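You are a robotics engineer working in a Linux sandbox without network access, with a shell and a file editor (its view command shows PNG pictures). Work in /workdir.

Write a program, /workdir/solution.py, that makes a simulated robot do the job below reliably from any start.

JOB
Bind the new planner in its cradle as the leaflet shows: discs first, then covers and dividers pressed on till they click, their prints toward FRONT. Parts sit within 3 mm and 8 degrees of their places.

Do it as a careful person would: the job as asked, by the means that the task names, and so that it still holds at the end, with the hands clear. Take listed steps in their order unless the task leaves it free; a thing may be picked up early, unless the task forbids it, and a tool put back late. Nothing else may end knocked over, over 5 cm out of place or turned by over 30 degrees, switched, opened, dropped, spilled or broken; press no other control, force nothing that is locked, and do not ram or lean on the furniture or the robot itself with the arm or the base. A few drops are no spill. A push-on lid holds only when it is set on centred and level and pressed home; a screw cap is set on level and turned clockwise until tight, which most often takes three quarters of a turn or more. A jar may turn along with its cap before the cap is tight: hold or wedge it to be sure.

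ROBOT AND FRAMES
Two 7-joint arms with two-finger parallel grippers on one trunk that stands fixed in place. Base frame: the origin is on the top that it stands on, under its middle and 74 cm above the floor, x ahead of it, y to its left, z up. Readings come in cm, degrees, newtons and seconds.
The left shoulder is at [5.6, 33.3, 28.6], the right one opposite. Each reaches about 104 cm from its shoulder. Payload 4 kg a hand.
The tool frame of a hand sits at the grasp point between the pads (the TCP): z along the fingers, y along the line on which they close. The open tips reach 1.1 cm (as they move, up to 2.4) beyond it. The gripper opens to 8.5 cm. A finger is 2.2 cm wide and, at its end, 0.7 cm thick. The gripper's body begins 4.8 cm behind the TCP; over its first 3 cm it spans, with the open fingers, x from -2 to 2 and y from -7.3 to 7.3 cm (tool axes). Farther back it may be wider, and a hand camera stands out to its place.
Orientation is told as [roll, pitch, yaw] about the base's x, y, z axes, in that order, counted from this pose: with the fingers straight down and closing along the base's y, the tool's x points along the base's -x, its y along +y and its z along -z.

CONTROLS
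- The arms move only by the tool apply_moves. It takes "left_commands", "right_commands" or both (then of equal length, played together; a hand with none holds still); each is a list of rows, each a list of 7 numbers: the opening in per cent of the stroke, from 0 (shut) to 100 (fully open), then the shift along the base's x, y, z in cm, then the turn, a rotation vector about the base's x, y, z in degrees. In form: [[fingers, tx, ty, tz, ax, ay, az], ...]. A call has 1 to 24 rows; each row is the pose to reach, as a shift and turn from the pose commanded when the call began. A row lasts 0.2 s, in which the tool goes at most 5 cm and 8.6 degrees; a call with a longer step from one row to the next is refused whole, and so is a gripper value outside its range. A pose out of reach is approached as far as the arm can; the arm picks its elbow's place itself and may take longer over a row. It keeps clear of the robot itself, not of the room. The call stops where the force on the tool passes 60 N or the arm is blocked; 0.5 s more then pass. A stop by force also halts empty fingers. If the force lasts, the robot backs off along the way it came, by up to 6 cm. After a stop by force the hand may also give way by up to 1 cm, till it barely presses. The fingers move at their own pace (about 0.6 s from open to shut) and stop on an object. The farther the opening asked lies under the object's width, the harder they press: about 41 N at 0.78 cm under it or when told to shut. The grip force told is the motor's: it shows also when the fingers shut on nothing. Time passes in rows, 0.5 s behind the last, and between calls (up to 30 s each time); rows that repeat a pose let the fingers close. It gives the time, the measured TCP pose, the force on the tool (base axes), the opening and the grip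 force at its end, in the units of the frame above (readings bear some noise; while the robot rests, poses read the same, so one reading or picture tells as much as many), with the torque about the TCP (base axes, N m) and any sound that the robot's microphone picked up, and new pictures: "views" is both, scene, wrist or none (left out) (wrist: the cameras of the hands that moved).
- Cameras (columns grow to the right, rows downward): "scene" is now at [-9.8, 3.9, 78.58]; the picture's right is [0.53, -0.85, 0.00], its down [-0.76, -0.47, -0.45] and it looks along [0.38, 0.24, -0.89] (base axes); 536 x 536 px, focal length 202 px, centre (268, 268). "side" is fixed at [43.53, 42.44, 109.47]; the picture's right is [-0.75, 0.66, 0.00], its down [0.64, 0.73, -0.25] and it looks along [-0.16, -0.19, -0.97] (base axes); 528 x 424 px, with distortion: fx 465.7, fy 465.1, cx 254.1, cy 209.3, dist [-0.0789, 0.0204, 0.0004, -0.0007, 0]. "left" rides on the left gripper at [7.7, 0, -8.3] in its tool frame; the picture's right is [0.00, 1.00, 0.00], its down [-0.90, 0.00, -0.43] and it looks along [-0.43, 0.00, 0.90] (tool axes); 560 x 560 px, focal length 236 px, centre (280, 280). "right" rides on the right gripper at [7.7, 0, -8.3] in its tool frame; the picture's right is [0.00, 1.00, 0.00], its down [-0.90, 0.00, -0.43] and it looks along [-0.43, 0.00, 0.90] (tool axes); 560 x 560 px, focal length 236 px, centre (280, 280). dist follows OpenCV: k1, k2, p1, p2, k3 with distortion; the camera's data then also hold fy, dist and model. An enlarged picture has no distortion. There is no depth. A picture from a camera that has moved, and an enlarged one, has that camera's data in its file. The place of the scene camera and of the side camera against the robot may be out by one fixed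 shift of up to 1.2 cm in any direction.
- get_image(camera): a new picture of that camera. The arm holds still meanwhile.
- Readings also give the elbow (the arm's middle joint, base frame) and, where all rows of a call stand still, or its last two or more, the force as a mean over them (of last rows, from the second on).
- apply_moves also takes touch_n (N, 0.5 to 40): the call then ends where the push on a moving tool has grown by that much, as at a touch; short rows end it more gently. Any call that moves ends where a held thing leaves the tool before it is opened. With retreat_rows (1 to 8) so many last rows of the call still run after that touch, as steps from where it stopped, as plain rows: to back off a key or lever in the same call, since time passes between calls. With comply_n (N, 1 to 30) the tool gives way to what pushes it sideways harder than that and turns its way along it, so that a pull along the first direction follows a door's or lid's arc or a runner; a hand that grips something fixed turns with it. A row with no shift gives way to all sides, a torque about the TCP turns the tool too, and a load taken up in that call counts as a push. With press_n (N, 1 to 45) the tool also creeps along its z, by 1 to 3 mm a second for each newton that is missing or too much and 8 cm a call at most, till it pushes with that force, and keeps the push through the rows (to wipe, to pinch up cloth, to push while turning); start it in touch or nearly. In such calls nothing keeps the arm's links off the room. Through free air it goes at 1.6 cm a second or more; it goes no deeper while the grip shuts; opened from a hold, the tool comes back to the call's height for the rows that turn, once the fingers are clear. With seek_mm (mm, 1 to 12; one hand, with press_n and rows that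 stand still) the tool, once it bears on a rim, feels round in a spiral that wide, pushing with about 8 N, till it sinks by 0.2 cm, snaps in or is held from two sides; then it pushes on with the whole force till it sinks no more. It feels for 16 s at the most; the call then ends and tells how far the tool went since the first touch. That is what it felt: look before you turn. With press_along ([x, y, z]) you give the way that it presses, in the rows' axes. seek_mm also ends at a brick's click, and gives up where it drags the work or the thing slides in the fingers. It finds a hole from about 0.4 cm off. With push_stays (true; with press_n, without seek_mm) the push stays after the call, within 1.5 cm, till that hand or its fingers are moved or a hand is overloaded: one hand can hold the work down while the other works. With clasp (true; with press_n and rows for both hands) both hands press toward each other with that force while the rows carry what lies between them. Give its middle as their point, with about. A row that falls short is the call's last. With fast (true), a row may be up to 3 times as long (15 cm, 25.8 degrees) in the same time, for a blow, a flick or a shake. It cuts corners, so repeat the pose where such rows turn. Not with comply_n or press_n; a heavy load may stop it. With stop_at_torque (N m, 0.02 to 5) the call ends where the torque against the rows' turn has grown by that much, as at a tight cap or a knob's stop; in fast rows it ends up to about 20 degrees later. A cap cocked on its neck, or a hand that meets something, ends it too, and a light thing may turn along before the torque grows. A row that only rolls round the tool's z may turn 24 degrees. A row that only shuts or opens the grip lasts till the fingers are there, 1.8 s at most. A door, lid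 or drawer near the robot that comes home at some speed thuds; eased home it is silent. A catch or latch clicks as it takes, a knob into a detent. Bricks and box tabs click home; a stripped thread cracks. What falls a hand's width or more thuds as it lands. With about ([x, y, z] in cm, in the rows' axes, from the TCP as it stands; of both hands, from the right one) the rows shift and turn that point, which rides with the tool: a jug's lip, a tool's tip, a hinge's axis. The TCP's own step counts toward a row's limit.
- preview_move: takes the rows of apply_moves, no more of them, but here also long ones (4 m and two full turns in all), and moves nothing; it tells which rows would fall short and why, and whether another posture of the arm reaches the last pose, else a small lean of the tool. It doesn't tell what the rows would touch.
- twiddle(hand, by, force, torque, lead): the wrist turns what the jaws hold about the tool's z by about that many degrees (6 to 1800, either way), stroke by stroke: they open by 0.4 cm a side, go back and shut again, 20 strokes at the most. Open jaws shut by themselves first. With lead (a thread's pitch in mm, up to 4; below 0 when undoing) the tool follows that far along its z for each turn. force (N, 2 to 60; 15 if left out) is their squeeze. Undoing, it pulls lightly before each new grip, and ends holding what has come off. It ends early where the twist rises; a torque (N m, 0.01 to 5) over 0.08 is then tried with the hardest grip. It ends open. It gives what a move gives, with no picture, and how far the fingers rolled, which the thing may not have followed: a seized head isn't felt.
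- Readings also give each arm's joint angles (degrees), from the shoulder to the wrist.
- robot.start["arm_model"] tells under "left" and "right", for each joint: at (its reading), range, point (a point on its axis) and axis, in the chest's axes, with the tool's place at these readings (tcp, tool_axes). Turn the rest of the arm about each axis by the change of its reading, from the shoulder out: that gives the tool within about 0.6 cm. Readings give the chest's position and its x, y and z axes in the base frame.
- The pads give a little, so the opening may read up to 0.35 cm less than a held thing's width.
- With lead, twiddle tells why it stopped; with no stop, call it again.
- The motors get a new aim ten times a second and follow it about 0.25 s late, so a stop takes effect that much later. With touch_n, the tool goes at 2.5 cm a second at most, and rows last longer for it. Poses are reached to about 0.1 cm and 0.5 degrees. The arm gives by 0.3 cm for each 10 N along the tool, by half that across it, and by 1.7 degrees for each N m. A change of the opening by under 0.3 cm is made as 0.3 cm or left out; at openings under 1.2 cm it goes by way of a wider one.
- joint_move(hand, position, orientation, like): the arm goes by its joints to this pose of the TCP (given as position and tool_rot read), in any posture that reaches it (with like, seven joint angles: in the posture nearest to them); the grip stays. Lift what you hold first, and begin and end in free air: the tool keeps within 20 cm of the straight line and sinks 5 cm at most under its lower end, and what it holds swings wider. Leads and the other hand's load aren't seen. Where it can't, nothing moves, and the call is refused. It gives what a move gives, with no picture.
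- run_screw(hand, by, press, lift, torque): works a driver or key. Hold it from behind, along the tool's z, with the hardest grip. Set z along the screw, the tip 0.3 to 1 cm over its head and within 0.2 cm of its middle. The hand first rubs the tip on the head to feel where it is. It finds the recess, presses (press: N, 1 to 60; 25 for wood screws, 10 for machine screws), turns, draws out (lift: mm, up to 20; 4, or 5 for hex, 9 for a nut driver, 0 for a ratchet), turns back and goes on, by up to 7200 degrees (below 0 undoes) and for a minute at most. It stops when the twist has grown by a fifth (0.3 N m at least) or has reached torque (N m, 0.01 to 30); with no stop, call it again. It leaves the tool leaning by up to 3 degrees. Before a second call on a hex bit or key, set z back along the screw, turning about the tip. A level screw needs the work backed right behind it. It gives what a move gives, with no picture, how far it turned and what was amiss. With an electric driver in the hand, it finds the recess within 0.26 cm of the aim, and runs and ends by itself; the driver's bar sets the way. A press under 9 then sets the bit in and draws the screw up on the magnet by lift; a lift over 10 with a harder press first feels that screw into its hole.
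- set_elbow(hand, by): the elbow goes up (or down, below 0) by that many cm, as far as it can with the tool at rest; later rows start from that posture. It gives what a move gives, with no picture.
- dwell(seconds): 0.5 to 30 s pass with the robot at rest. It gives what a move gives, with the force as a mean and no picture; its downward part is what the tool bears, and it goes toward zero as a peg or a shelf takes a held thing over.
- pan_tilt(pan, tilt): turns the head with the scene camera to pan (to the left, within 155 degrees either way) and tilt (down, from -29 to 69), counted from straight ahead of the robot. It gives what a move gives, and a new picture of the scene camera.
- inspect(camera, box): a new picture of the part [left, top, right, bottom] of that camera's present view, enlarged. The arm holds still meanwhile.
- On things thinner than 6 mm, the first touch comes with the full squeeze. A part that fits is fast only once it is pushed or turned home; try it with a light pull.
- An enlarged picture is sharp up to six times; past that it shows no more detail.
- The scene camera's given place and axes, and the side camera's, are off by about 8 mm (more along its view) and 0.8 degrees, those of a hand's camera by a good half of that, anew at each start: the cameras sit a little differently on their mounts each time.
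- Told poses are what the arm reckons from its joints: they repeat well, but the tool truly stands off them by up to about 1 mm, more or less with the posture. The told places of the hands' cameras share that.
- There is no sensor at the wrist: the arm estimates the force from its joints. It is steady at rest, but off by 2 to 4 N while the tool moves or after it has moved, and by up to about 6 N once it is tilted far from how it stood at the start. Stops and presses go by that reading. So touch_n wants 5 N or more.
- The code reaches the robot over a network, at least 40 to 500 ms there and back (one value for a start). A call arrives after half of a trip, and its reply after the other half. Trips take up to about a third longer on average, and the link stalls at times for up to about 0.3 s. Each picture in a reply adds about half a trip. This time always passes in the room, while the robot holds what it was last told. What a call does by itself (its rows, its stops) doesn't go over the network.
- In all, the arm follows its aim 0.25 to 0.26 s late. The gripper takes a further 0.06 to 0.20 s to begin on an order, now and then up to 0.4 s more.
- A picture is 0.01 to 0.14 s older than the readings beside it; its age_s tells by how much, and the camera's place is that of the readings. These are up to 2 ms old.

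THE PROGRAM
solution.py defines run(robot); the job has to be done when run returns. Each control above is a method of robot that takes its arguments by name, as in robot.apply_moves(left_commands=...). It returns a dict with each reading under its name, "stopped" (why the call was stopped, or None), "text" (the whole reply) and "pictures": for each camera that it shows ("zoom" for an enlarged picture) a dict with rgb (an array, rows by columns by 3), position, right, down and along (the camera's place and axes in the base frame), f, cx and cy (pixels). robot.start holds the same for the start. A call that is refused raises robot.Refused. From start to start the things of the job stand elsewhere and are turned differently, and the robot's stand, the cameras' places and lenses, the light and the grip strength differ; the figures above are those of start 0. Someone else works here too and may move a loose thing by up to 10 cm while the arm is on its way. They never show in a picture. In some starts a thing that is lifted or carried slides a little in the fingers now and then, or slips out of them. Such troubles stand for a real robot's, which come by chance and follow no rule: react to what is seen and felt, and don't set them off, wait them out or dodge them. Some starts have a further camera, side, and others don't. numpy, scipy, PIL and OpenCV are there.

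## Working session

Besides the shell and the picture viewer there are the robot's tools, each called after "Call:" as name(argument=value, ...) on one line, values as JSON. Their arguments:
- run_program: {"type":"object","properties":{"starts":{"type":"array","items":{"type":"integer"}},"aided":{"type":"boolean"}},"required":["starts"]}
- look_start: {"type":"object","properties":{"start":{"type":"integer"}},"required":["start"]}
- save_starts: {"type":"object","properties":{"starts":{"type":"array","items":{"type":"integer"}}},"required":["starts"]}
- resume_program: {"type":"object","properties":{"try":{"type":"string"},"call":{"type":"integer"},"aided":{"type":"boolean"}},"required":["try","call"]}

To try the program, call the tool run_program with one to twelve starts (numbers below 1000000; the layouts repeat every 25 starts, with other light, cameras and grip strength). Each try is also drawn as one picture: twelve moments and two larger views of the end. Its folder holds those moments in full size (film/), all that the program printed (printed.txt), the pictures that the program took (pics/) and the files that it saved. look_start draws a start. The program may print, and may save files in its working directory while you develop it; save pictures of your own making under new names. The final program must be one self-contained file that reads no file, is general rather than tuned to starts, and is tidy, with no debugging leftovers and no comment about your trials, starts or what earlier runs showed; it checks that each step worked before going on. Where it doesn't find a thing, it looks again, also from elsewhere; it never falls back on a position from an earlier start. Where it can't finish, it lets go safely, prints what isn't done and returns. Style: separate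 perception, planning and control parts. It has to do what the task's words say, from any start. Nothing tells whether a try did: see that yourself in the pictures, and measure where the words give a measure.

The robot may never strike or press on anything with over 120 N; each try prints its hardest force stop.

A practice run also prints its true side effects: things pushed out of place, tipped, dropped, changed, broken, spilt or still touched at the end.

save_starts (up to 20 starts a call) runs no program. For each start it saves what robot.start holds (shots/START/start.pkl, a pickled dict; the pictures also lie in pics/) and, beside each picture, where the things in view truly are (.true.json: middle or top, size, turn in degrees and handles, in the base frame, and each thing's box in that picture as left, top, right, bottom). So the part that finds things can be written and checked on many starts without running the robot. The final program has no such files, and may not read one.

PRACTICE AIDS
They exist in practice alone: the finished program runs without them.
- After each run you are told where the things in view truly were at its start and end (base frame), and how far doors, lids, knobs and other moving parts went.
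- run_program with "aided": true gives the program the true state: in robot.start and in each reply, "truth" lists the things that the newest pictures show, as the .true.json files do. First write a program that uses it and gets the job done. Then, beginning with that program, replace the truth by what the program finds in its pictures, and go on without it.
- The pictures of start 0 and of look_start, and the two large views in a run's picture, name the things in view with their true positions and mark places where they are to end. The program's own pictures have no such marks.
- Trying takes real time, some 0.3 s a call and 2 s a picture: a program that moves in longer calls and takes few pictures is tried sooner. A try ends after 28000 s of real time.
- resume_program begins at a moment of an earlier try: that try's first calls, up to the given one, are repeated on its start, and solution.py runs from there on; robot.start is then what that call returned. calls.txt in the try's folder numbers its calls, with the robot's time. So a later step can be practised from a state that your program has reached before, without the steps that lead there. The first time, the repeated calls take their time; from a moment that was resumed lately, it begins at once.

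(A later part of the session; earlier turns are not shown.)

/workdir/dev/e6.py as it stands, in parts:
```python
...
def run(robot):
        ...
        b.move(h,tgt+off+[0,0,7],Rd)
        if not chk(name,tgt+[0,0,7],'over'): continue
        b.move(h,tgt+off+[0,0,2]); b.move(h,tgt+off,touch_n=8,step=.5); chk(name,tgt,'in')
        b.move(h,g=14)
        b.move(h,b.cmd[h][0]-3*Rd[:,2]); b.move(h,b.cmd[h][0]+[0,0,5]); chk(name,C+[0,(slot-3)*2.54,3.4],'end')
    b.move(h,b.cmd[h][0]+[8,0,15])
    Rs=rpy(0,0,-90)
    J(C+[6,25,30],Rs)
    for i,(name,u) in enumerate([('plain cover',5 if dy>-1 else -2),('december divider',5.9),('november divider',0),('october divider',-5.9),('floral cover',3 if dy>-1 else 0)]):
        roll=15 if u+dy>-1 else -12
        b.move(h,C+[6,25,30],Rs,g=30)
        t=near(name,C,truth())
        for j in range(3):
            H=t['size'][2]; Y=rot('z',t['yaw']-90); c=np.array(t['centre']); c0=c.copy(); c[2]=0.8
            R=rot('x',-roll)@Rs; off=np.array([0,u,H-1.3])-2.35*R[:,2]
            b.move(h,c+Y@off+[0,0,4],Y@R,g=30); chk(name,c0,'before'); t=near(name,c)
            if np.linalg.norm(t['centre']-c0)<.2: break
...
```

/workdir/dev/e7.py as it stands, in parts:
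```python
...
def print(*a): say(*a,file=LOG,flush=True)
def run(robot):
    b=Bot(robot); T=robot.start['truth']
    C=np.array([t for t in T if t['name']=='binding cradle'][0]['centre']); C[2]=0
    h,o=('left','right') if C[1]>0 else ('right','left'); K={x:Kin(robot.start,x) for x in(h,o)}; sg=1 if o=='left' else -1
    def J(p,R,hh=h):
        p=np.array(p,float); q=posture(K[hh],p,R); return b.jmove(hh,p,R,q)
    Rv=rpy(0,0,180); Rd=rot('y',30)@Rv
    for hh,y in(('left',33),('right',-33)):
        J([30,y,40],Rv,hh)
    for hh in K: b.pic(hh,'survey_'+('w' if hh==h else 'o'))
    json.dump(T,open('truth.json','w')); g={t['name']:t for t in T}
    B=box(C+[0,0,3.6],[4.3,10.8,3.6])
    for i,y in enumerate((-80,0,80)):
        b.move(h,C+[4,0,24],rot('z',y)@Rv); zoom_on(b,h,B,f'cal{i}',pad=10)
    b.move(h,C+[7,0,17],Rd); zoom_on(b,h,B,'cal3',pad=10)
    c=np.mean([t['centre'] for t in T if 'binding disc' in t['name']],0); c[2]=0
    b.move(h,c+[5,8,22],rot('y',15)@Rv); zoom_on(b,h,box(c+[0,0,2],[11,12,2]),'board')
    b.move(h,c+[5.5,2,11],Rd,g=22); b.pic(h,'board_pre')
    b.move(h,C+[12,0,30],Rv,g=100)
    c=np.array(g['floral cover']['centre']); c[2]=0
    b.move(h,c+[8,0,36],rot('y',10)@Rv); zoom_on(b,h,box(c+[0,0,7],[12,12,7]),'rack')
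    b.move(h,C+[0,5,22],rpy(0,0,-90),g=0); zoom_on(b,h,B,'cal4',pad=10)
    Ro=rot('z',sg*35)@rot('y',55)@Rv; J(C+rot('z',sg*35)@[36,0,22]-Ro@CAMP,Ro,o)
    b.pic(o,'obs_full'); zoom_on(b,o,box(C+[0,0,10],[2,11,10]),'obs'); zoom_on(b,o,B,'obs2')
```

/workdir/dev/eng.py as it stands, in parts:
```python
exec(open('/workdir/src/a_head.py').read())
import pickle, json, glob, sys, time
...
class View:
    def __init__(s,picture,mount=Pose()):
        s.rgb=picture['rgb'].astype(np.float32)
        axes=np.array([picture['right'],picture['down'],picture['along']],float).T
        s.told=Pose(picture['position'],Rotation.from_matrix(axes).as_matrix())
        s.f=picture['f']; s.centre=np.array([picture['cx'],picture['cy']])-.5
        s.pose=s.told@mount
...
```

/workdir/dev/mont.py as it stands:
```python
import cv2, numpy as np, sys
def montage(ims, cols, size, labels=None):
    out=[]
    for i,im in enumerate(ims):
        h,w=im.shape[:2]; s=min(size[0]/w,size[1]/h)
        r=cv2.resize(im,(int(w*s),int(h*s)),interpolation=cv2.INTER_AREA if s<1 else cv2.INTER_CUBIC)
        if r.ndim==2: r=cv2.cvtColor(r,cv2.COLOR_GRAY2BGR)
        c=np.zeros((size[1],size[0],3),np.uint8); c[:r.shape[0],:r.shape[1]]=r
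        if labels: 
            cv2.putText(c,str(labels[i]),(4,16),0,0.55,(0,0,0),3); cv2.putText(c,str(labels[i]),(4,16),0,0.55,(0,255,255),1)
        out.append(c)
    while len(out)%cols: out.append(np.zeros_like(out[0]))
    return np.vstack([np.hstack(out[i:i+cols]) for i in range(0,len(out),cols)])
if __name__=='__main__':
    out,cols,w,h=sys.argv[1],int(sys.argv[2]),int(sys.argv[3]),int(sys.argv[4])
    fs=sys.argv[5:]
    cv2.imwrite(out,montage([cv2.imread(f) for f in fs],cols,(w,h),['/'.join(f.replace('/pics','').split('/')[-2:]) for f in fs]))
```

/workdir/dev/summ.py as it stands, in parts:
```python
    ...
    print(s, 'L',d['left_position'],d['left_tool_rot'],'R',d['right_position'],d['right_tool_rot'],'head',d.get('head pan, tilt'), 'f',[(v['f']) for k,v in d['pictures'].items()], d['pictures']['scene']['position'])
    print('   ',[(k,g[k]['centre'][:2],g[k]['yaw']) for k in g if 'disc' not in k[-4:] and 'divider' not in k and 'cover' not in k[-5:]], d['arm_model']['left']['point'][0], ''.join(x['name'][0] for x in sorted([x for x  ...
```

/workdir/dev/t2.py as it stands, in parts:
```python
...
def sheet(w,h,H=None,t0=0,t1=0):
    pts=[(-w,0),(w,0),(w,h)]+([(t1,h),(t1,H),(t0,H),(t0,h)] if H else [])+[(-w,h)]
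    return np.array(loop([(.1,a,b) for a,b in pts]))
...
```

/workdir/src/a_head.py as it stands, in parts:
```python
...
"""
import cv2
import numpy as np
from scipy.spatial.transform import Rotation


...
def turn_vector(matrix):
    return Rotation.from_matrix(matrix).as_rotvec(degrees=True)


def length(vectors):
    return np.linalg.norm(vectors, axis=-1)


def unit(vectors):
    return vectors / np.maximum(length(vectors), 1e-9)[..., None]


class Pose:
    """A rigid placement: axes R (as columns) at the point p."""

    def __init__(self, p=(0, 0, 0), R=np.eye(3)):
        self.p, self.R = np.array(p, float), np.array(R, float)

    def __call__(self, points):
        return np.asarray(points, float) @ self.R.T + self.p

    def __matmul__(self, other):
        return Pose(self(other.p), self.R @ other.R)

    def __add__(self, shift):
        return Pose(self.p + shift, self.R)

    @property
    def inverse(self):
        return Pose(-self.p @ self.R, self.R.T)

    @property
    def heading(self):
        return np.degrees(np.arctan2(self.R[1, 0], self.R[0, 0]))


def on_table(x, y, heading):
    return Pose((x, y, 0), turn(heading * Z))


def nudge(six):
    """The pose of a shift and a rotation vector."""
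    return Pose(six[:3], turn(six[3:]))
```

View /workdir/dev/m.png

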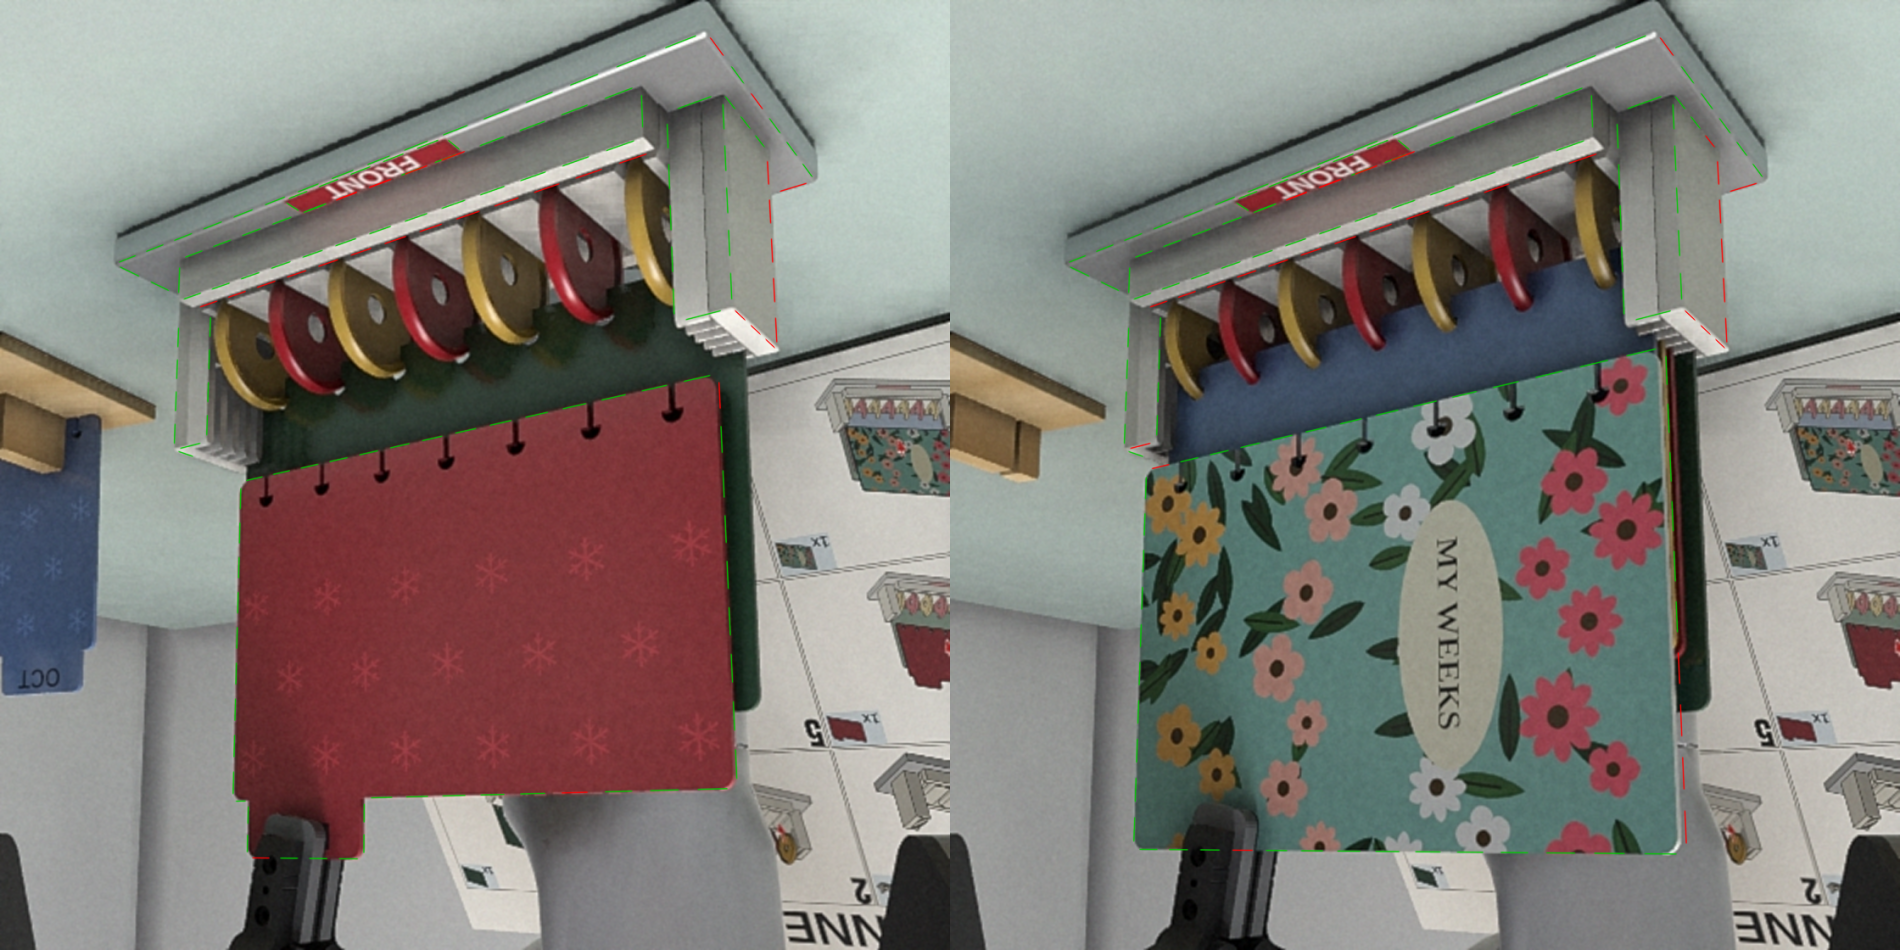

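```bash
cd /workdir && python3 - <<'EOF'
s=open('src/a_head.py').read()
s=s.replace('''import cv2
import numpy as np
from scipy.spatial.transform import Rotation
''','''from collections import namedtuple
from itertools import product

import cv2
import numpy as np
from scipy.optimize import least_squares, linear_sum_assignment
from scipy.spatial.transform import Rotation
''')
s=s.replace('''class Pose:''','''def lattice(*axes):
    """All combinations of the given coordinates, one to a row."""
    return np.array(list(product(*map(np.atleast_1d, axes))), float)


class Pose:''')
open('src/a_head.py','w').write(s)
EOF
cat > src/b_parts.py <<'EOF'
# ======================================================================================
# The parts, and what the leaflet asks
# ======================================================================================

def loop(corners):
    corners = np.array(corners, float)
    return list(zip(corners, np.roll(corners, -1, 0)))


def rectangle(x0, x1, y0, y1, z):
    """A level outline, anticlockwise from above where x0 < x1 and y0 < y1."""
    return loop([(x0, y0, z), (x1, y0, z), (x1, y1, z), (x0, y1, z)])


def cut(edges):
    """Edges as short pieces: an array of pieces by two ends by three coordinates."""
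    pieces = []
    for a, b in np.array(edges, float):
        points = np.linspace(a, b, max(1, round(length(b - a) / 1.3)) + 1)
        pieces += zip(points, points[1:])
    return np.array(pieces)


DISC_COLOURS = ("gold", "red", "gold", "red", "gold", "red", "gold")
DISC_RADIUS, DISC_THICKNESS = 2.2, 0.5

# tint: the logarithms of red over green and of green over blue. tab: the y of the tab's middle.
# seat: the height of the punched edge once it is bound.
Sheet = namedtuple("Sheet", "name tint half_length shoulder height tab seat")
SHEETS = (  # from the back groove to the one at FRONT
    Sheet("plain cover", (-0.5, 0.3), 9.3, 12.8, 12.8, None, 4.33),
    Sheet("December divider", (1.05, -0.1), 8.9, 11.2, 13.1, 5.75, 4.52),
    Sheet("November divider", (0.2, 1.0), 8.9, 11.15, 13.05, 0.0, 4.55),
    Sheet("October divider", (-0.35, -0.35), 8.9, 11.2, 13.1, -5.75, 4.52),
    Sheet("floral cover", (-0.3, 0.1), 9.3, 12.8, 12.8, None, 4.33),
)
SHEET_THICKNESS, TAB_HALF_LENGTH = 0.2, 2.45

# The cradle: a plate, two rails with six blocks between them, and a grooved post at each end.
SLOTS = lattice(0, 2.54 * np.arange(-3, 4), 3.4)
GROOVES = 0.635 * np.arange(-2, 3)
POST_TOP = 7.2
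POSTS = [(-1.67, 1.67, -10.1, -8.53, 0, POST_TOP), (-1.67, 1.67, 8.53, 10.1, 0, POST_TOP)]
CRADLE_BOXES = POSTS + [(-4.13, 4.13, -10.68, 10.68, 0, 1.13), (-3.2, 3.2, -8.5, 8.5, 0, 2.7)]
CRADLE_CORNERS = lattice((-4.3, 4.3), (-10.8, 10.8), (0, POST_TOP))
LABEL = rectangle(4.16, 3.29, -2.98, 2.98, 1.26)
BLOCK_TOPS = [edge for y in 2.54 * np.arange(-2.5, 3)
              for edge in rectangle(-2.25, 2.25, y - 0.845, y + 0.845, 2.72)]
CRADLE_OUTER_EDGES = (
    LABEL + rectangle(-4.13, 4.13, -10.68, 10.68, 1.13)
    + loop([(3.2, -8.5, 2.7), (3.2, 8.5, 2.7), (3.2, 8.5, 1.2), (3.2, -8.5, 1.2)])
    + [((-3.2, -8.5, 2.7), (-3.2, 8.5, 2.7))]
    + [edge for end in (-1, 1) for edge in rectangle(-1.67, 1.67, end * 8.53, end * 10.1, POST_TOP)[1:]]
    + [((x, y, 1.3), (x, y, POST_TOP)) for x in (-1.67, 1.67) for y in (-10.1, -8.53, 8.53, 10.1)])

# The two wooden stands: a board with a holder for each disc, and a rack with a berth for each sheet.
Stand = namedtuple("Stand", "name half_depth half_length top")
BOARD = Stand("disc board", 8.0, 10.0, 5.3)
RACK = Stand("cover rack", 10.5, 10.5, 14.0)
STAND_FLOOR = 0.8
HOLDERS = np.vstack([lattice(4.1, (6.75, 2.25, -2.25, -6.75), 3.0), lattice(-3.9, (4.5, 0, -4.5), 3.0)])
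BERTHS = 4.2 * np.arange(-2, 3)


def stand_outline(stand, z=STAND_FLOOR):
    return rectangle(-stand.half_depth, stand.half_depth, -stand.half_length, stand.half_length, z)


def stand_corners(stand):
    return lattice((-stand.half_depth, stand.half_depth), (-stand.half_length, stand.half_length),
                   (0, stand.top))


def sheet_outline(sheet):
    """The outline of a sheet's printed face."""
    corners = [(-sheet.half_length, sheet.shoulder), (-sheet.half_length, 0),
               (sheet.half_length, 0), (sheet.half_length, sheet.shoulder)]
    if sheet.tab is not None:
        right, left = sheet.tab + TAB_HALF_LENGTH, sheet.tab - TAB_HALF_LENGTH
        corners += [(right, sheet.shoulder), (right, sheet.height), (left, sheet.height), (left, sheet.shoulder)]
    return loop([(SHEET_THICKNESS / 2, y, z) for y, z in corners])


EOF
cat > src/c_percep.py <<'EOF'
# ======================================================================================
# Perception
# ======================================================================================

class View:
    """A hand camera's picture. mount is how the camera truly sits against its told place."""

    def __init__(self, picture, mount=Pose()):
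        axes = np.array([picture["right"], picture["down"], picture["along"]], float).T
        self.told = Pose(picture["position"], Rotation.from_matrix(axes).as_matrix())
        self.pose = self.told @ mount
        self.rgb = picture["rgb"].astype(np.float32)
        self.size = np.array(self.rgb.shape[1::-1])
        self.f = picture["f"]
        self.centre = np.array([picture["cx"], picture["cy"]]) - 0.5

    def project(self, points, pose=None):
        local = (pose or self.pose).inverse(points)
        return self.centre + self.f * local[..., :2] / np.maximum(local[..., 2:], 0.1)

    def shows(self, points):
        """Whether points lie in the picture, and short of the part that the fingers fill."""
        local, pixels = self.pose.inverse(points), self.project(points)
        inside = np.all((pixels > 3) & (pixels < self.size - 4), -1)
        return inside & (local[..., 2] > 2) & (local[..., 1] < 0.1 * local[..., 2])

    def colours(self, points):
        return sample(self.rgb, self.project(points))


def sample(image, pixels):
    flat = pixels.reshape(-1, pixels.shape[-2], 2).astype(np.float32)
    values = cv2.remap(image, flat[..., 0], flat[..., 1], cv2.INTER_LINEAR, borderMode=cv2.BORDER_REPLICATE)
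    return values.reshape(pixels.shape[:-1] + image.shape[2:])


def tint(rgb):
    """The logarithms of red over green and of green over blue, which shade hardly changes."""
    return -np.diff(np.log(rgb + 6), axis=-1)


def lightness(rgb):
    return np.log(rgb.mean(-1) + 6)


def hidden(eye, points, boxes):
    """Whether one of the boxes lies between the eye and each point."""
    walls = np.reshape(boxes, (1, -1, 3, 2)) + np.array([0.02, -0.02])
    rays = eye - points + 1e-9
    crossings = (walls - points[:, None, :, None]) / rays[:, None, :, None]
    enter, leave = crossings.min(-1).max(-1), crossings.max(-1).min(-1)
    return ((leave > enter) & (leave > 0) & (enter < 1)).any(1)


def visible(view, pose, edges, boxes):
    """The pieces of a thing's edges that the view shows, in the thing's frame."""
    pieces, eye = cut(edges), pose.inverse(view.pose.p)
    keep = view.shows(pose(pieces)).all(1)
    for share in (0.2, 0.8):
        keep &= ~hidden(eye, share * pieces[:, 0] + (1 - share) * pieces[:, 1], boxes)
    return pieces[keep]


def find_edges(image, pieces, reach):
    """For each drawn piece: a point on the clearest edge beside it, the normal, and the contrast."""
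    middles, spans = pieces.mean(1), pieces[:, 1] - pieces[:, 0]
    normals = unit(spans) @ [[0, 1], [-1, 0]]
    offsets = np.arange(-reach - 2, reach + 2.1, 0.5)
    along = np.linspace(-0.4, 0.4, 9)[:, None, None] * spans[:, None, None]
    across = offsets[:, None] * normals[:, None, None]
    profiles = np.atleast_3d(sample(image, middles[:, None, None] + along + across).mean(1))
    slopes = length(profiles[:, 4:] + profiles[:, 3:-1] - profiles[:, 1:-3] - profiles[:, :-4]) / 3
    before, here, after, offsets = slopes[:, :-2], slopes[:, 1:-1], slopes[:, 2:], offsets[3:-3]
    peaks = here * ((here > before) & (here >= after))
    best = np.arange(len(pieces)), (np.sqrt(peaks) * np.exp(-(offsets / reach) ** 2)).argmax(1)
    fine = (after - before)[best] / np.maximum((2 * here - before - after)[best], 1e-6)
    return middles + (offsets[best[1]] + np.clip(fine, -1, 1) / 4)[:, None] * normals, normals, peaks[best]


def fit_edges(images, sketch, spread, reaches, start=None):
    """Finds the unknowns at which a model's edges lie on those of the images.

    sketch(unknowns) draws the model's pieces for each image, and spread tells how far from zero
    each unknown is likely to be. Returns the unknowns and the share of pieces that lie on an edge.
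    """
    spread = np.array(spread, float)
    unknowns = np.zeros(len(spread)) if start is None else np.array(start, float)
    if min(map(len, sketch(unknowns))) < 8:
        return unknowns, 0.0

    def misses(values):
        return ((np.concatenate(sketch(values)).mean(1) - marks) * normals).sum(1)

    for reach in reaches:
        found = [find_edges(image, pieces, reach) for image, pieces in zip(images, sketch(unknowns))]
        marks, normals, contrast = map(np.concatenate, zip(*found))
        miss, step = misses(unknowns), np.zeros(len(spread))
        slopes = np.stack([misses(unknowns + d) - miss for d in np.diag(spread / 1000)], 1) * 1000
        for scale in reach / np.array([1, 2, 4, 5, 6]):
            weights = np.clip((contrast - 1) / 4, 0, 1) / (1 + ((miss + slopes @ step) / scale) ** 2) ** 2
            step = -np.linalg.solve(slopes.T @ (slopes * weights[:, None]) + np.eye(len(spread)),
                                    slopes.T @ (weights * miss) + unknowns / spread)
        unknowns = unknowns + step * spread
    return unknowns, np.mean(np.exp(-(misses(unknowns) / 1.5) ** 2) * (contrast > 1.8))


def best_fit(images, sketch, spread, reaches, starts):
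    return max((fit_edges(images, sketch, spread, reaches, start) for start in starts), key=lambda fit: fit[1])


def search_table(view, channel, outlines, taken=()):
    """The place on the table where the channel best rises into the level outlines, and its score.

    Places within a hand's span of those taken are left out.
    """
    cell, half = 0.3, 52
    ground = np.stack(np.meshgrid(np.arange(-6, 54, cell), view.pose.p[1] + np.arange(-66, 66, cell), 0,
                                  indexing="ij"), -1)[:, :, 0]
    allowed = view.shows(ground)
    for point in taken:
        allowed &= length(ground - point) > 14
    pieces, layers = cut(outlines), []
    for z in np.unique(pieces[..., 2].round(2)):
        plan = channel(cv2.GaussianBlur(view.colours(ground + z * Z), (0, 0), 0.5))
        rise = np.stack(np.gradient(plan), -1) * view.shows(ground + z * Z)[..., None]
        rise = cv2.GaussianBlur(rise / (length(rise)[..., None] + 0.04), (0, 0), 0.6)
        layers.append((rise, pieces[abs(pieces[:, 0, 2] - z) < 0.01]))
    best = (None, -1.0)
    for heading in range(-44, 46, 2):
        score = 0
        for rise, level in layers:
            turned = on_table(0, 0, heading)(level)[..., :2]
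            kernel = np.zeros((2 * half + 1, 2 * half + 1, 2), np.float32)
            inward = unit(turned[:, 1] - turned[:, 0]) @ [[0, 1], [-1, 0]]
            np.add.at(kernel, tuple(np.round(turned.mean(1) / cell + half).astype(int).T), inward)
            score += sum(cv2.filter2D(rise[..., k], -1, kernel[..., k], borderType=cv2.BORDER_CONSTANT)
                         for k in (0, 1))
        score = score * allowed / len(pieces)
        if score.max() > best[1]:
            best = on_table(*ground.reshape(-1, 3)[score.argmax(), :2], heading), score.max()
    return best


def spot_cradle(view):
    """The cradle's rough pose, by its row of white blocks and its red FRONT label; or None."""
    pose, score = search_table(view, lightness, BLOCK_TOPS + LABEL + LABEL)
    label = view.colours(pose(lattice((3.5, 3.7, 3.9), np.linspace(-2.7, 2.7, 12), 1.26)))
    return pose if score > 0.25 and np.median(tint(label)[:, 0]) > 0.2 else None


def spot_stand(view, stand, taken):
    """A wooden stand's rough pose, or None."""
    pose, score = search_table(view, lambda rgb: tint(rgb).sum(-1), stand_outline(stand), taken)
    return pose if score > 0.18 else None


def fit_stand(view, stand, pose):
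    """A wooden stand's exact pose, or None if it isn't near the given one."""
    boxes = [(-stand.half_depth, stand.half_depth, -stand.half_length, stand.half_length, 0, STAND_FLOOR)]
    if stand is RACK:
        boxes += [(x - 0.4, x + 0.4, -9.3, 9.3, 0, 13) for x in BERTHS]
    pieces = visible(view, pose, stand_outline(stand) + stand_outline(stand, 0), boxes)

    def sketch(unknowns, chosen=pieces):
        return [view.project((pose @ on_table(*unknowns))(chosen))]

    shift, _ = best_fit([view.rgb], sketch, (1, 1, 3), (8, 5, 3, 3), lattice((-0.6, 0, 0.6), (-0.6, 0, 0.6), 0))
    pose = pose @ on_table(*shift)
    lengthwise = abs(pieces[:, 1, 0] - pieces[:, 0, 0]) < 0.01
    shares = [fit_edges([view.rgb], lambda _: sketch((0, 0, 0), pieces[way]), (1,), (3,))[1]
              for way in (lengthwise, ~lengthwise)]
    return pose if min(shares) > 0.4 else None


def register(view, cradle, loaded):
    """Corrects the view's camera pose by the cradle that it shows. Returns whether that worked."""
    edges = CRADLE_OUTER_EDGES + ([] if loaded else BLOCK_TOPS)
    boxes = CRADLE_BOXES + ([(-1.5, 1.5, -9.3, 9.3, 0, 21), (-2.2, 2.2, -8, 8, 0, 5)] if loaded else [])
    pieces = cradle(visible(view, cradle, edges, boxes))
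    shifts = np.linspace(-1.2, 1.2, 5)
    shift, share = best_fit([view.rgb], lambda six: [view.project(pieces, view.pose @ nudge(six))],
                            (0.7, 0.7, 0.7, 0.6, 0.6, 0.6), (10, 8, 5, 4, 3, 3), lattice(shifts, shifts, 0, 0, 0, 0))
    view.pose = view.pose @ nudge(shift)
    return share > 0.55


def calibrate(views, cradle):
    """The cradle's exact pose and the camera's mount, from registered views all round; or None."""
    seen = [visible(view, cradle, CRADLE_OUTER_EDGES + BLOCK_TOPS, CRADLE_BOXES) for view in views]

    def sketch(unknowns):
        pose, mount = cradle @ on_table(*unknowns[:3]), nudge(unknowns[3:])
        return [view.project(pose(pieces), view.told @ mount) for view, pieces in zip(views, seen)]

    registered = np.concatenate([view.project(cradle(pieces)) for view, pieces in zip(views, seen)])
    start = least_squares(lambda unknowns: (np.concatenate(sketch(unknowns)) - registered).ravel(), np.zeros(9)).x
    unknowns, share = fit_edges([view.rgb for view in views], sketch, (2, 2, 4, 0.5, 0.5, 0.8, 0.6, 0.6, 0.6),
                                (4, 3, 3), start)
    return (cradle @ on_table(*unknowns[:3]), nudge(unknowns[3:])) if share > 0.55 else None


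EOF
cat > dev/use.py <<'EOF'
import pickle, json, glob, sys, time, os
for _f in sorted(glob.glob('/workdir/src/*.py')): exec(compile(open(_f).read(),_f,'exec'))
sys.path.insert(0,'/workdir/dev')
from mont import montage
np.set_printoptions(suppress=True,linewidth=170,precision=2)
def load(f): return pickle.load(open(f,'rb'))
def show(p): return None if p is None else (p.p[:2].round(2).tolist(),round(float(p.heading),1))
def draw(view,ends,k=2,col=(0,200,0),im=None):
    if im is None: im=cv2.resize(view.rgb[...,::-1].astype(np.uint8),None,fx=k,fy=k,interpolation=cv2.INTER_CUBIC)
    for e in ends:
        if e.ndim==1: cv2.circle(im,tuple(np.round((e+.5)*k-.5).astype(int)),1,col,-1); continue
        m=e.mean(0); e=m+(e-m)*.6
        a,b=[tuple(np.round(((p+.5)*k-.5)*16).astype(int)) for p in e]
        cv2.line(im,a,b,col,1,cv2.LINE_AA,4)
    return im
SC=[]
def spy(name):
    f=globals()[name]
    def g(*a,**k):
        r=f(*a,**k); SC.append((name,r[1])); return r
    globals()[name]=g
for _n in('search_table','fit_edges','best_fit'): spy(_n)
def last(name,n=1): return np.round([v for k,v in SC if k==name][-n:],2)
EOF
cat > dev/t3.py <<'EOF'
exec(open('/workdir/dev/use.py').read())
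for s in (0,1,6,8,13,16):
    d=f'runs/010_start{s}/'; T={t['name']:t for t in json.load(open(d+'truth.json'))}
    tr=lambda n:(T[n]['centre'][:2],T[n]['yaw']-90)
    t=time.time(); vo=View(load(d+'survey_o.pkl')); print(s,'other',show(spot_cradle(vo)),last('search_table'))
    v=View(load(d+'survey_w.pkl')); C=spot_cradle(v); print('  cradle',show(C),last('search_table'),tr('binding cradle'))
    V=[View(load(d+f'cal{i}.pkl')) for i in range(5)]
    ok=[register(x,C,False) for x in V]; C,m=calibrate(V,C); print('  cal',last('best_fit',5),show(C),m.p,turn_vector(m.R),last('fit_edges'))
    v=View(load(d+'survey_w.pkl'),m)
    B=spot_stand(v,BOARD,[C.p]); R=spot_stand(v,RACK,[C.p,B.p]); print('  spot',show(B),show(R),last('search_table',2)); spot_stand(v,RACK,[C.p,B.p,R.p]);spot_stand(v,BOARD,[C.p,B.p]); print('  false',last('search_table',2))
    vb=View(load(d+'board.pkl'),m); B=fit_stand(vb,BOARD,B); print('  board',show(B),tr('disc board'),last('fit_edges',2))
    vr=View(load(d+'rack.pkl'),m); R2=fit_stand(vr,RACK,R); print('  rack',show(R2),tr('cover rack'),last('fit_edges',2)); R=R2 or R
    o=View(load(d+'obs.pkl')); register(o,C,True); print('  obs',last('best_fit'),round(time.time()-t,1))
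    print('  berths',*[np.r_[np.median(tint(c),0),np.std(tint(c)[:,0]),np.median(lightness(c))] for x in BERTHS for c in [vr.colours(R(lattice(x+np.array([.5,.7,.9,1.1]),np.linspace(-7,7,40),11.5)))]])
    a=np.radians(np.linspace(-30,70,21)); arc=np.stack([np.sin(a),0*a,np.cos(a)],1)*2.0
    print('  holders',*[np.median(tint(vb.colours(B(h+arc))),0) for h in HOLDERS],'wood',np.median(tint(vb.colours(B(lattice((-1,0,1,7),np.linspace(-9,9,20),.8)))),0))
EOF
python3 dev/t3.py
```

```text
0 other ([17.7, 22.82], 2.0) [0.36]
  cradle ([18.6, 23.4], 0.0) [0.56] ([18.0, 23.0], 0.0)
  cal [0.91 0.89 0.95 0.89 0.9 ] ([18.03, 22.99], 0.2) [ 0.19 -0.23 -0.13] [-0.53  0.41 -0.45] [0.88]
  spot ([21.6, -7.69], 2.0) ([19.2, 54.41], -16.0) [0.66 0.51]
  false [0.23 0.47]
  board ([21.52, -7.98], 2.3) ([21.4, -8.0], 2.0) [0.96 0.82]
  rack None ([21.1, 54.0], -17.0) [0.64 0.  ]
  obs [0.86] 4.2
  berths [-0.07 -0.01  0.04  5.27] [-0.09 -0.31  0.37  4.52] [0.45 0.06 0.26 4.43] [0.04 0.11 0.16 4.58] [0.12 0.29 0.06 4.44]
  holders [0.21 0.61] [ 1.17 -0.18] [0.19 0.63] [ 1.16 -0.18] [0.19 0.64] [ 1.19 -0.15] [0.19 0.61] wood [0.15 0.23]
1 other None [0.22]
  cradle ([18.9, 32.6], 0.0) [0.53] ([18.0, 33.0], 0.0)
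  cal [0.94 0.9  0.92 0.94 0.9 ] ([18.09, 32.89], 0.2) [-0.31  0.38 -0.06] [0.05 0.15 0.24] [0.91]
  spot ([22.2, 1.71], 10.0) ([22.2, 63.21], 28.0) [0.72 0.56]
  false [0.23 0.5 ]
  board ([21.93, 1.66], 8.8) ([21.9, 1.9], 9.0) [0.99 0.89]
  rack ([21.75, 63.41], 30.8) ([21.7, 63.4], 31.0) [0.9  0.95]
  obs [0.86] 4.3
  berths [ 0.05 -0.26  0.05  3.87] [0.63 0.11 0.04 3.93] [0.11 0.26 0.12 4.12] [0.12 0.41 0.07 3.73] [0.24 0.6  0.06 4.48]
  holders [0.23 0.67] [ 1.24 -0.11] [0.22 0.71] [ 1.24 -0.12] [0.23 0.69] [ 1.28 -0.12] [0.22 0.69] wood [0.18 0.29]
6 other None [0.27]
  cradle ([18.0, -32.11], 0.0) [0.53] ([18.0, -32.0], 0.0)
  cal [0.94 0.89 0.92 0.92 0.9 ] ([17.87, -31.99], 0.0) [-0.34  0.19 -1.21] [0.41 0.25 0.08] [0.88]
  spot ([22.2, -63.57], -2.0) ([21.9, 0.03], 2.0) [0.7  0.67]
  false [0.24 0.46]
  board ([22.02, -63.55], -0.6) ([22.1, -63.6], -1.0) [0.93 0.94]
  rack None ([21.7, 0.3], 2.0) [0.98 0.  ]
  obs [0.85] 4.1
  berths [-0.04 -0.23  0.03  4.16] [0.75 0.1  0.06 3.98] [0.07 0.24 0.19 4.27] [0.18 0.46 0.01 4.18] [0.25 0.62 0.03 4.7 ]
  holders [0.26 0.74] [ 1.23 -0.04] [0.25 0.77] [ 1.22 -0.04] [0.25 0.77] [ 1.24 -0.02] [0.24 0.75] wood [0.21 0.36]
8 other None [0.23]
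  cradle ([18.6, 33.38], 0.0) [0.56] ([18.0, 33.0], 0.0)
  cal [0.95 0.89 0.95 0.94 0.91] ([17.97, 33.01], 0.0) [ 0.19  0.27 -1.11] [ 0.08  0.14 -0.01] [0.9]
  spot ([22.5, 2.29], 12.0) ([19.8, 60.79], -20.0) [0.75 0.52]
  false [0.21 0.43]
  board ([22.32, 2.07], 12.5) ([22.3, 2.0], 12.0) [0.94 0.76]
  rack ([20.46, 60.51], -19.5) ([21.8, 60.2], -20.0) [0.63 0.78]
  obs [0.83] 4.3
  berths [-0.12 -0.28  0.04  4.44] [ 0.02 -0.17  0.37  4.26] [-0.01  0.06  0.15  4.66] [-0.02  0.23  0.14  4.47] [0.17 0.41 0.04 4.86]
  holders [0.24 0.72] [ 1.22 -0.08] [0.23 0.74] [ 1.26 -0.1 ] [0.23 0.73] [ 1.29 -0.1 ] [0.23 0.74] wood [0.18 0.33]
13 other ([27.6, -3.0], 20.0) [0.29]
  cradle ([18.0, -32.05], 0.0) [0.56] ([18.0, -32.0], 0.0)
  cal [0.92 0.88 0.9  0.89 0.9 ] ([18.02, -31.91], 0.3) [-0.63 -0.07 -0.32] [ 0.4   0.65 -0.26] [0.88]
  spot ([22.2, -62.62], 0.0) ([22.8, -4.12], 24.0) [0.72 0.62]
  false [0.22 0.54]
  board ([22.07, -62.93], 0.2) ([22.0, -63.0], 0.0) [0.88 0.67]
  rack ([23.02, -3.98], 23.0) ([23.0, -4.1], 23.0) [0.92 0.92]
  obs [0.87] 4.4
  berths [-0.03 -0.34  0.03  3.85] [0.72 0.03 0.03 3.77] [-0.01  0.17  0.24  3.72] [0.09 0.42 0.05 3.57] [0.22 0.52 0.04 4.47]
  holders [0.23 0.69] [ 1.23 -0.13] [0.22 0.69] [ 1.23 -0.13] [0.22 0.68] [ 1.23 -0.1 ] [0.22 0.67] wood [0.17 0.28]
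16 other ([26.1, 4.2], 24.0) [0.28]
  cradle ([18.6, -26.94], 0.0) [0.59] ([18.0, -27.0], 0.0)
  cal [0.93 0.9  0.93 0.94 0.89] ([18.0, -26.96], -0.0) [-0.09  0.09  0.54] [-0.05 -0.12  0.66] [0.9]
  spot ([21.9, -57.75], 0.0) ([21.9, 2.55], 24.0) [0.73 0.58]
  false [0.23 0.46]
  board ([22.0, -57.97], -0.0) ([22.0, -58.0], 0.0) [0.9  0.59]Traceback (most recent call last):
  File "/workdir/dev/t3.py", line 12, in <module>
    vr=View(load(d+'rack.pkl'),m); R2=fit_stand(vr,RACK,R); print('  rack',show(R2),tr('cover rack'),last('fit_edges',2)); R=R2 or R
                                                                                    ~~^^^^^^^^^^^^^^
  File "/workdir/dev/t3.py", line 4, in <lambda>
    tr=lambda n:(T[n]['centre'][:2],T[n]['yaw']-90)
                 ~^^^
KeyError: 'cover rack'
```

```bash
cd /workdir && cat > dev/t4.py <<'EOF'
exec(open('/workdir/dev/use.py').read())
ims=[]
for s,R in ((1,on_table(21.75,63.41,30.8)),(13,on_table(23.02,-3.98,23))):
    d=f'runs/010_start{s}/'
    v=View(load(d+'survey_w.pkl')); C=spot_cradle(v)
    V=[View(load(d+f'cal{i}.pkl')) for i in range(5)]
    ok=[register(x,C,False) for x in V]; C,m=calibrate(V,C)
    vr=View(load(d+'rack.pkl'),m)
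    g=np.stack(np.meshgrid(np.arange(13,3,-.025),np.arange(12,-12,-.025),3.4,indexing='ij'),-1)[:,:,0]
    im=np.clip(vr.colours(R(g))*1.4,0,255)[...,::-1].astype(np.uint8).copy()
    for k in range(0,960,40): cv2.line(im,(k,0),(k,400),(255,255,255) if k%240==0 else (90,90,90),1)
    for k in range(0,400,40): cv2.line(im,(0,k),(960,k),(255,255,255) if k==120 else (90,90,90),1)
    ims.append(im)
o=cv2.imread('runs/010_start1/obs_full.png')[280:500,200:400][::-1,::-1]
cv2.imwrite('dev/m.png',np.hstack([np.vstack(ims),cv2.resize(o,(727,800),interpolation=cv2.INTER_CUBIC)]))
EOF
python3 dev/t4.py
```

```text
(no output)
```

View /workdir/dev/m.png

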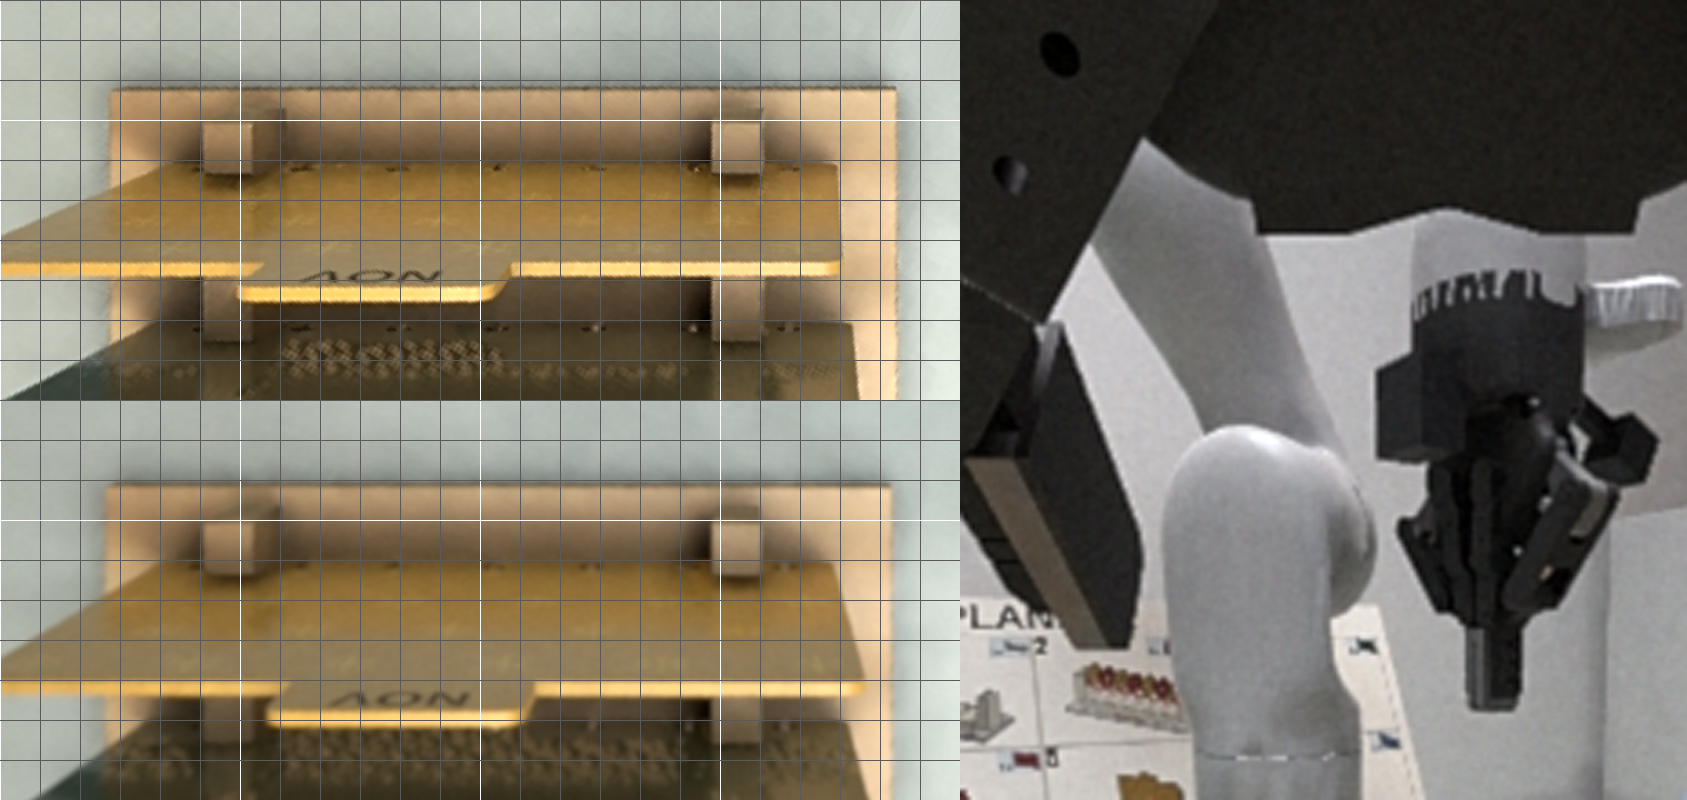

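```bash
cd /workdir && python3 - <<'EOF'
s=open('src/b_parts.py').read()
a=s.index('# The two wooden stands'); b=s.index('def sheet_outline')
s=s[:a]+'''# The two wooden stands: a board with a holder for each disc, and a rack with a berth for each sheet.
# rim: the part of the outline that shows against the table.
Stand = namedtuple("Stand", "name corners rim edges boxes")
STAND_FLOOR = 0.8
HOLDERS = np.vstack([lattice(4.1, (6.75, 2.25, -2.25, -6.75), 3.0), lattice(-3.9, (4.5, 0, -4.5), 3.0)])
BOARD_RIM = rectangle(-8, 8, -10, 10, STAND_FLOOR)
BOARD = Stand("disc board", lattice((-8, 8), (-10, 10), (0, 5.2)), BOARD_RIM,
              BOARD_RIM + rectangle(-8, 8, -10, 10, 0), [(-8, 8, -10, 10, 0, STAND_FLOOR)])
BERTHS = 4.2 * np.arange(-2, 3)
RACK_RIM = rectangle(-10.5, 10.5, -10.5, 10.5, STAND_FLOOR)[:3]
RACK = Stand("cover rack", lattice((-10.5, 10.5), (-10.5, 10.5), (0, 14)), RACK_RIM,
             RACK_RIM + rectangle(-10.5, 10.5, -10.5, 10.5, 0)
             + rectangle(8.66, 9.9, -7, -5.75, 3.4) + rectangle(8.66, 9.9, 5.75, 7, 3.4),
             [(-10.5, 10.5, -10.5, 10.5, 0, STAND_FLOOR)] + [(x - 0.3, x + 0.2, -9.3, 9.3, 0, 13) for x in BERTHS])


'''+s[b:]
open('src/b_parts.py','w').write(s)
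s=open('src/c_percep.py').read()
s=s.replace('''    """A hand camera's picture. mount is how the camera truly sits against its told place."""

    def __init__(self, picture, mount=Pose()):''','''    """A hand camera's picture, corrected for how the camera sits on its mount and for its white."""

    def __init__(self, picture, mount=Pose(), white=1.0):''')
s=s.replace('picture["rgb"].astype(np.float32)','(picture["rgb"] / white).astype(np.float32)')
a=s.index('def spot_stand'); b=s.index('def register')
s=s[:a]+'''def spot_stand(view, stand, taken):
    """A stand's rough pose, by the warm colour of its wood; or None."""
    pose, score = search_table(view, lambda rgb: np.minimum(tint(rgb).sum(-1), 0.35), stand.rim, taken)
    return pose if score > 0.3 else None


def fit_stand(view, stand, pose):
    """A stand's exact pose, or None if it isn't near the given one."""
    pieces = visible(view, pose, stand.edges, stand.boxes)
    shifts = np.linspace(-1.6, 1.6, 5)
    shift, _ = best_fit([view.rgb], lambda three: [view.project((pose @ on_table(*three))(pieces))],
                        (2, 2, 4), (8, 8, 5, 3, 3), lattice(shifts, shifts, 0))
    pose = pose @ on_table(*shift)
    lengthwise = abs(pieces[:, 1, 0] - pieces[:, 0, 0]) < 0.01
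    shares = [edge_share(view.rgb, view.project(pose(pieces[way]))) for way in (lengthwise, ~lengthwise)]
    return pose if min(shares) > 0.45 else None


def measure_white(view, cradle):
    """The colour that the camera gives to the white cradle."""
    points = np.vstack([lattice(2.85, np.linspace(-8, 8, 30), 2.7), lattice(1.67, (-9, 9), np.linspace(4, 7, 8))])
    colours = view.colours(cradle(points))
    colours = colours[colours.max(1) <= max(245, np.percentile(colours.max(1), 30))] + 1
    return np.median(colours / colours.mean(1, keepdims=True), 0)


'''+s[b:]
s=s.replace('''def fit_edges(''','''def edge_share(image, pieces):
    """The share of the drawn pieces that lie on an edge of the image."""
    if len(pieces) < 5:
        return 0.0
    marks, _, contrast = find_edges(image, pieces, 3)
    return np.mean(np.exp(-(length(marks - pieces.mean(1)) / 1.5) ** 2) * (contrast > 1.8))


def fit_edges(''')
s=s.replace('''    return unknowns, np.mean(np.exp(-(misses(unknowns) / 1.5) ** 2) * (contrast > 1.8))''','''    return unknowns, np.mean([edge_share(image, pieces) for image, pieces in zip(images, sketch(unknowns))])''')
s=s.replace('score > 0.25 and','score > 0.33 and')
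open('src/c_percep.py','w').write(s)
s=open('dev/t3.py').read()
s=s.replace("tr=lambda n:(T[n]['centre'][:2],T[n]['yaw']-90)","tr=lambda n:(T[n]['centre'][:2],T[n]['yaw']-90) if n in T else None")
s=s.replace("    v=View(load(d+'survey_w.pkl'),m)","    w=measure_white(V[3],C); print('  white',w); v=View(load(d+'survey_w.pkl'),m)").replace(".pkl'),m)",".pkl'),m,w)").replace("last('fit_edges',2)","last('edge_share',2)")
open('dev/t3.py','w').write(s)
s=open('dev/use.py').read()
s=s.replace("SC.append((name,r[1]))","SC.append((name,r[1] if isinstance(r,tuple) else r))").replace("'best_fit')","'best_fit','edge_share')")
open('dev/use.py','w').write(s)
EOF
python3 dev/t3.py | grep -v -E "^  (cradle|cal|obs)"
```

```text
0 other ([17.7, 22.82], 2.0) [0.36]
  white [1.02 1.   0.99]
  spot ([21.6, -7.69], 2.0) ([21.3, 53.81], -16.0) [0.67 0.61]
  false [0.16 0.44]
  board ([21.52, -7.98], 2.3) ([21.4, -8.0], 2.0) [0.96 0.82]
  rack ([21.14, 53.92], -16.4) ([21.1, 54.0], -17.0) [0.97 0.8 ]
  berths [-0.17 -0.39  0.03  4.49] [0.68 0.02 0.06 4.24] [-0.03  0.04  0.22  4.49] [0.06 0.29 0.04 4.33] [0.14 0.45 0.04 5.  ]
  holders [0.19 0.6 ] [ 1.15 -0.18] [0.17 0.62] [ 1.15 -0.19] [0.17 0.63] [ 1.17 -0.16] [0.17 0.6 ] wood [0.13 0.22]
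1 other None [0.22]
  white [1.05 1.   0.94]
  spot ([22.2, 1.71], 10.0) ([22.2, 63.51], 28.0) [0.69 0.56]
  false [0.17 0.36]
  board ([21.93, 1.66], 8.8) ([21.9, 1.9], 9.0) [0.97 0.9 ]
  rack ([21.76, 63.41], 30.8) ([21.7, 63.4], 31.0) [0.9  0.93]
  berths [ 0.01 -0.31  0.05  3.88] [0.59 0.06 0.04 3.92] [0.06 0.21 0.12 4.11] [0.08 0.37 0.07 3.73] [0.19 0.55 0.06 4.46]
  holders [0.19 0.61] [ 1.19 -0.16] [0.17 0.65] [ 1.19 -0.17] [0.18 0.64] [ 1.23 -0.17] [0.17 0.64] wood [0.13 0.23]
6 other None [0.27]
  white [1.09 1.01 0.89]
  spot ([21.9, -63.57], -2.0) ([21.6, 0.03], 2.0) [0.68 0.64]
  false [0.17 0.36]
  board ([22.02, -63.55], -0.6) ([22.1, -63.6], -1.0) [0.93 0.95]
  rack ([21.63, 0.32], 2.2) ([21.7, 0.3], 2.0) [0.98 0.88]
  berths [-0.12 -0.36  0.03  4.19] [ 0.69 -0.01  0.05  3.94] [-0.01  0.12  0.2   4.23] [0.1  0.35 0.02 4.15] [0.14 0.39 0.03 4.68]
  holders [0.19 0.62] [ 1.16 -0.16] [0.18 0.65] [ 1.16 -0.16] [0.18 0.65] [ 1.17 -0.13] [0.17 0.63] wood [0.13 0.24]
8 other None [0.23]
  white [1.07 1.01 0.92]
  spot ([22.5, 2.29], 12.0) ([21.9, 60.19], -20.0) [0.71 0.6 ]
  false [0.19 0.42]
  board ([22.31, 2.08], 12.5) ([22.3, 2.0], 12.0) [0.95 0.8 ]
  rack ([21.8, 60.13], -20.4) ([21.8, 60.2], -20.0) [0.98 0.82]
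  berths [-0.14 -0.38  0.02  4.3 ] [ 0.79 -0.07  0.14  3.95] [-0.1   0.03  0.24  4.24] [-0.01  0.31  0.06  3.9 ] [0.16 0.46 0.04 4.84]
  holders [0.19 0.63] [ 1.16 -0.17] [0.17 0.65] [ 1.2  -0.19] [0.18 0.64] [ 1.24 -0.19] [0.17 0.64] wood [0.13 0.23]
13 other None [0.29]
  white [1.04 1.   0.96]
  spot ([22.2, -62.62], 0.0) ([23.1, -4.12], 22.0) [0.69 0.69]
  false [0.2  0.38]
  board ([22.07, -62.93], 0.2) ([22.0, -63.0], 0.0) [0.88 0.67]
  rack ([23.02, -3.99], 22.9) ([23.0, -4.1], 23.0) [0.93 0.9 ]
  berths [-0.06 -0.38  0.03  3.86] [ 0.69 -0.01  0.03  3.76] [-0.04  0.13  0.23  3.72] [0.06 0.38 0.05 3.56] [0.18 0.49 0.04 4.46]
  holders [0.2  0.65] [ 1.19 -0.17] [0.18 0.65] [ 1.2  -0.17] [0.18 0.64] [ 1.2  -0.15] [0.18 0.63] wood [0.14 0.24]
16 other None [0.28]
  white [1.06 1.01 0.93]
  spot ([21.9, -57.75], 0.0) ([22.2, 2.85], 24.0) [0.72 0.58]
  false [0.16 0.35]
  board ([22.0, -57.97], -0.0) ([22.0, -58.0], 0.0) [0.92 0.6 ]
  rack ([21.58, 2.77], 25.5) None [0.95 0.92]
  berths [-0.05 -0.38  0.04  3.96] [ 0.61 -0.    0.04  3.95] [-0.02  0.14  0.21  3.92] [0.06 0.35 0.06 3.8 ] [0.19 0.55 0.05 4.64]
  holders [0.18 0.63] [ 1.18 -0.18] [0.17 0.64] [ 1.19 -0.19] [0.17 0.63] [ 1.16 -0.17] [0.17 0.62] wood [0.12 0.22]
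```

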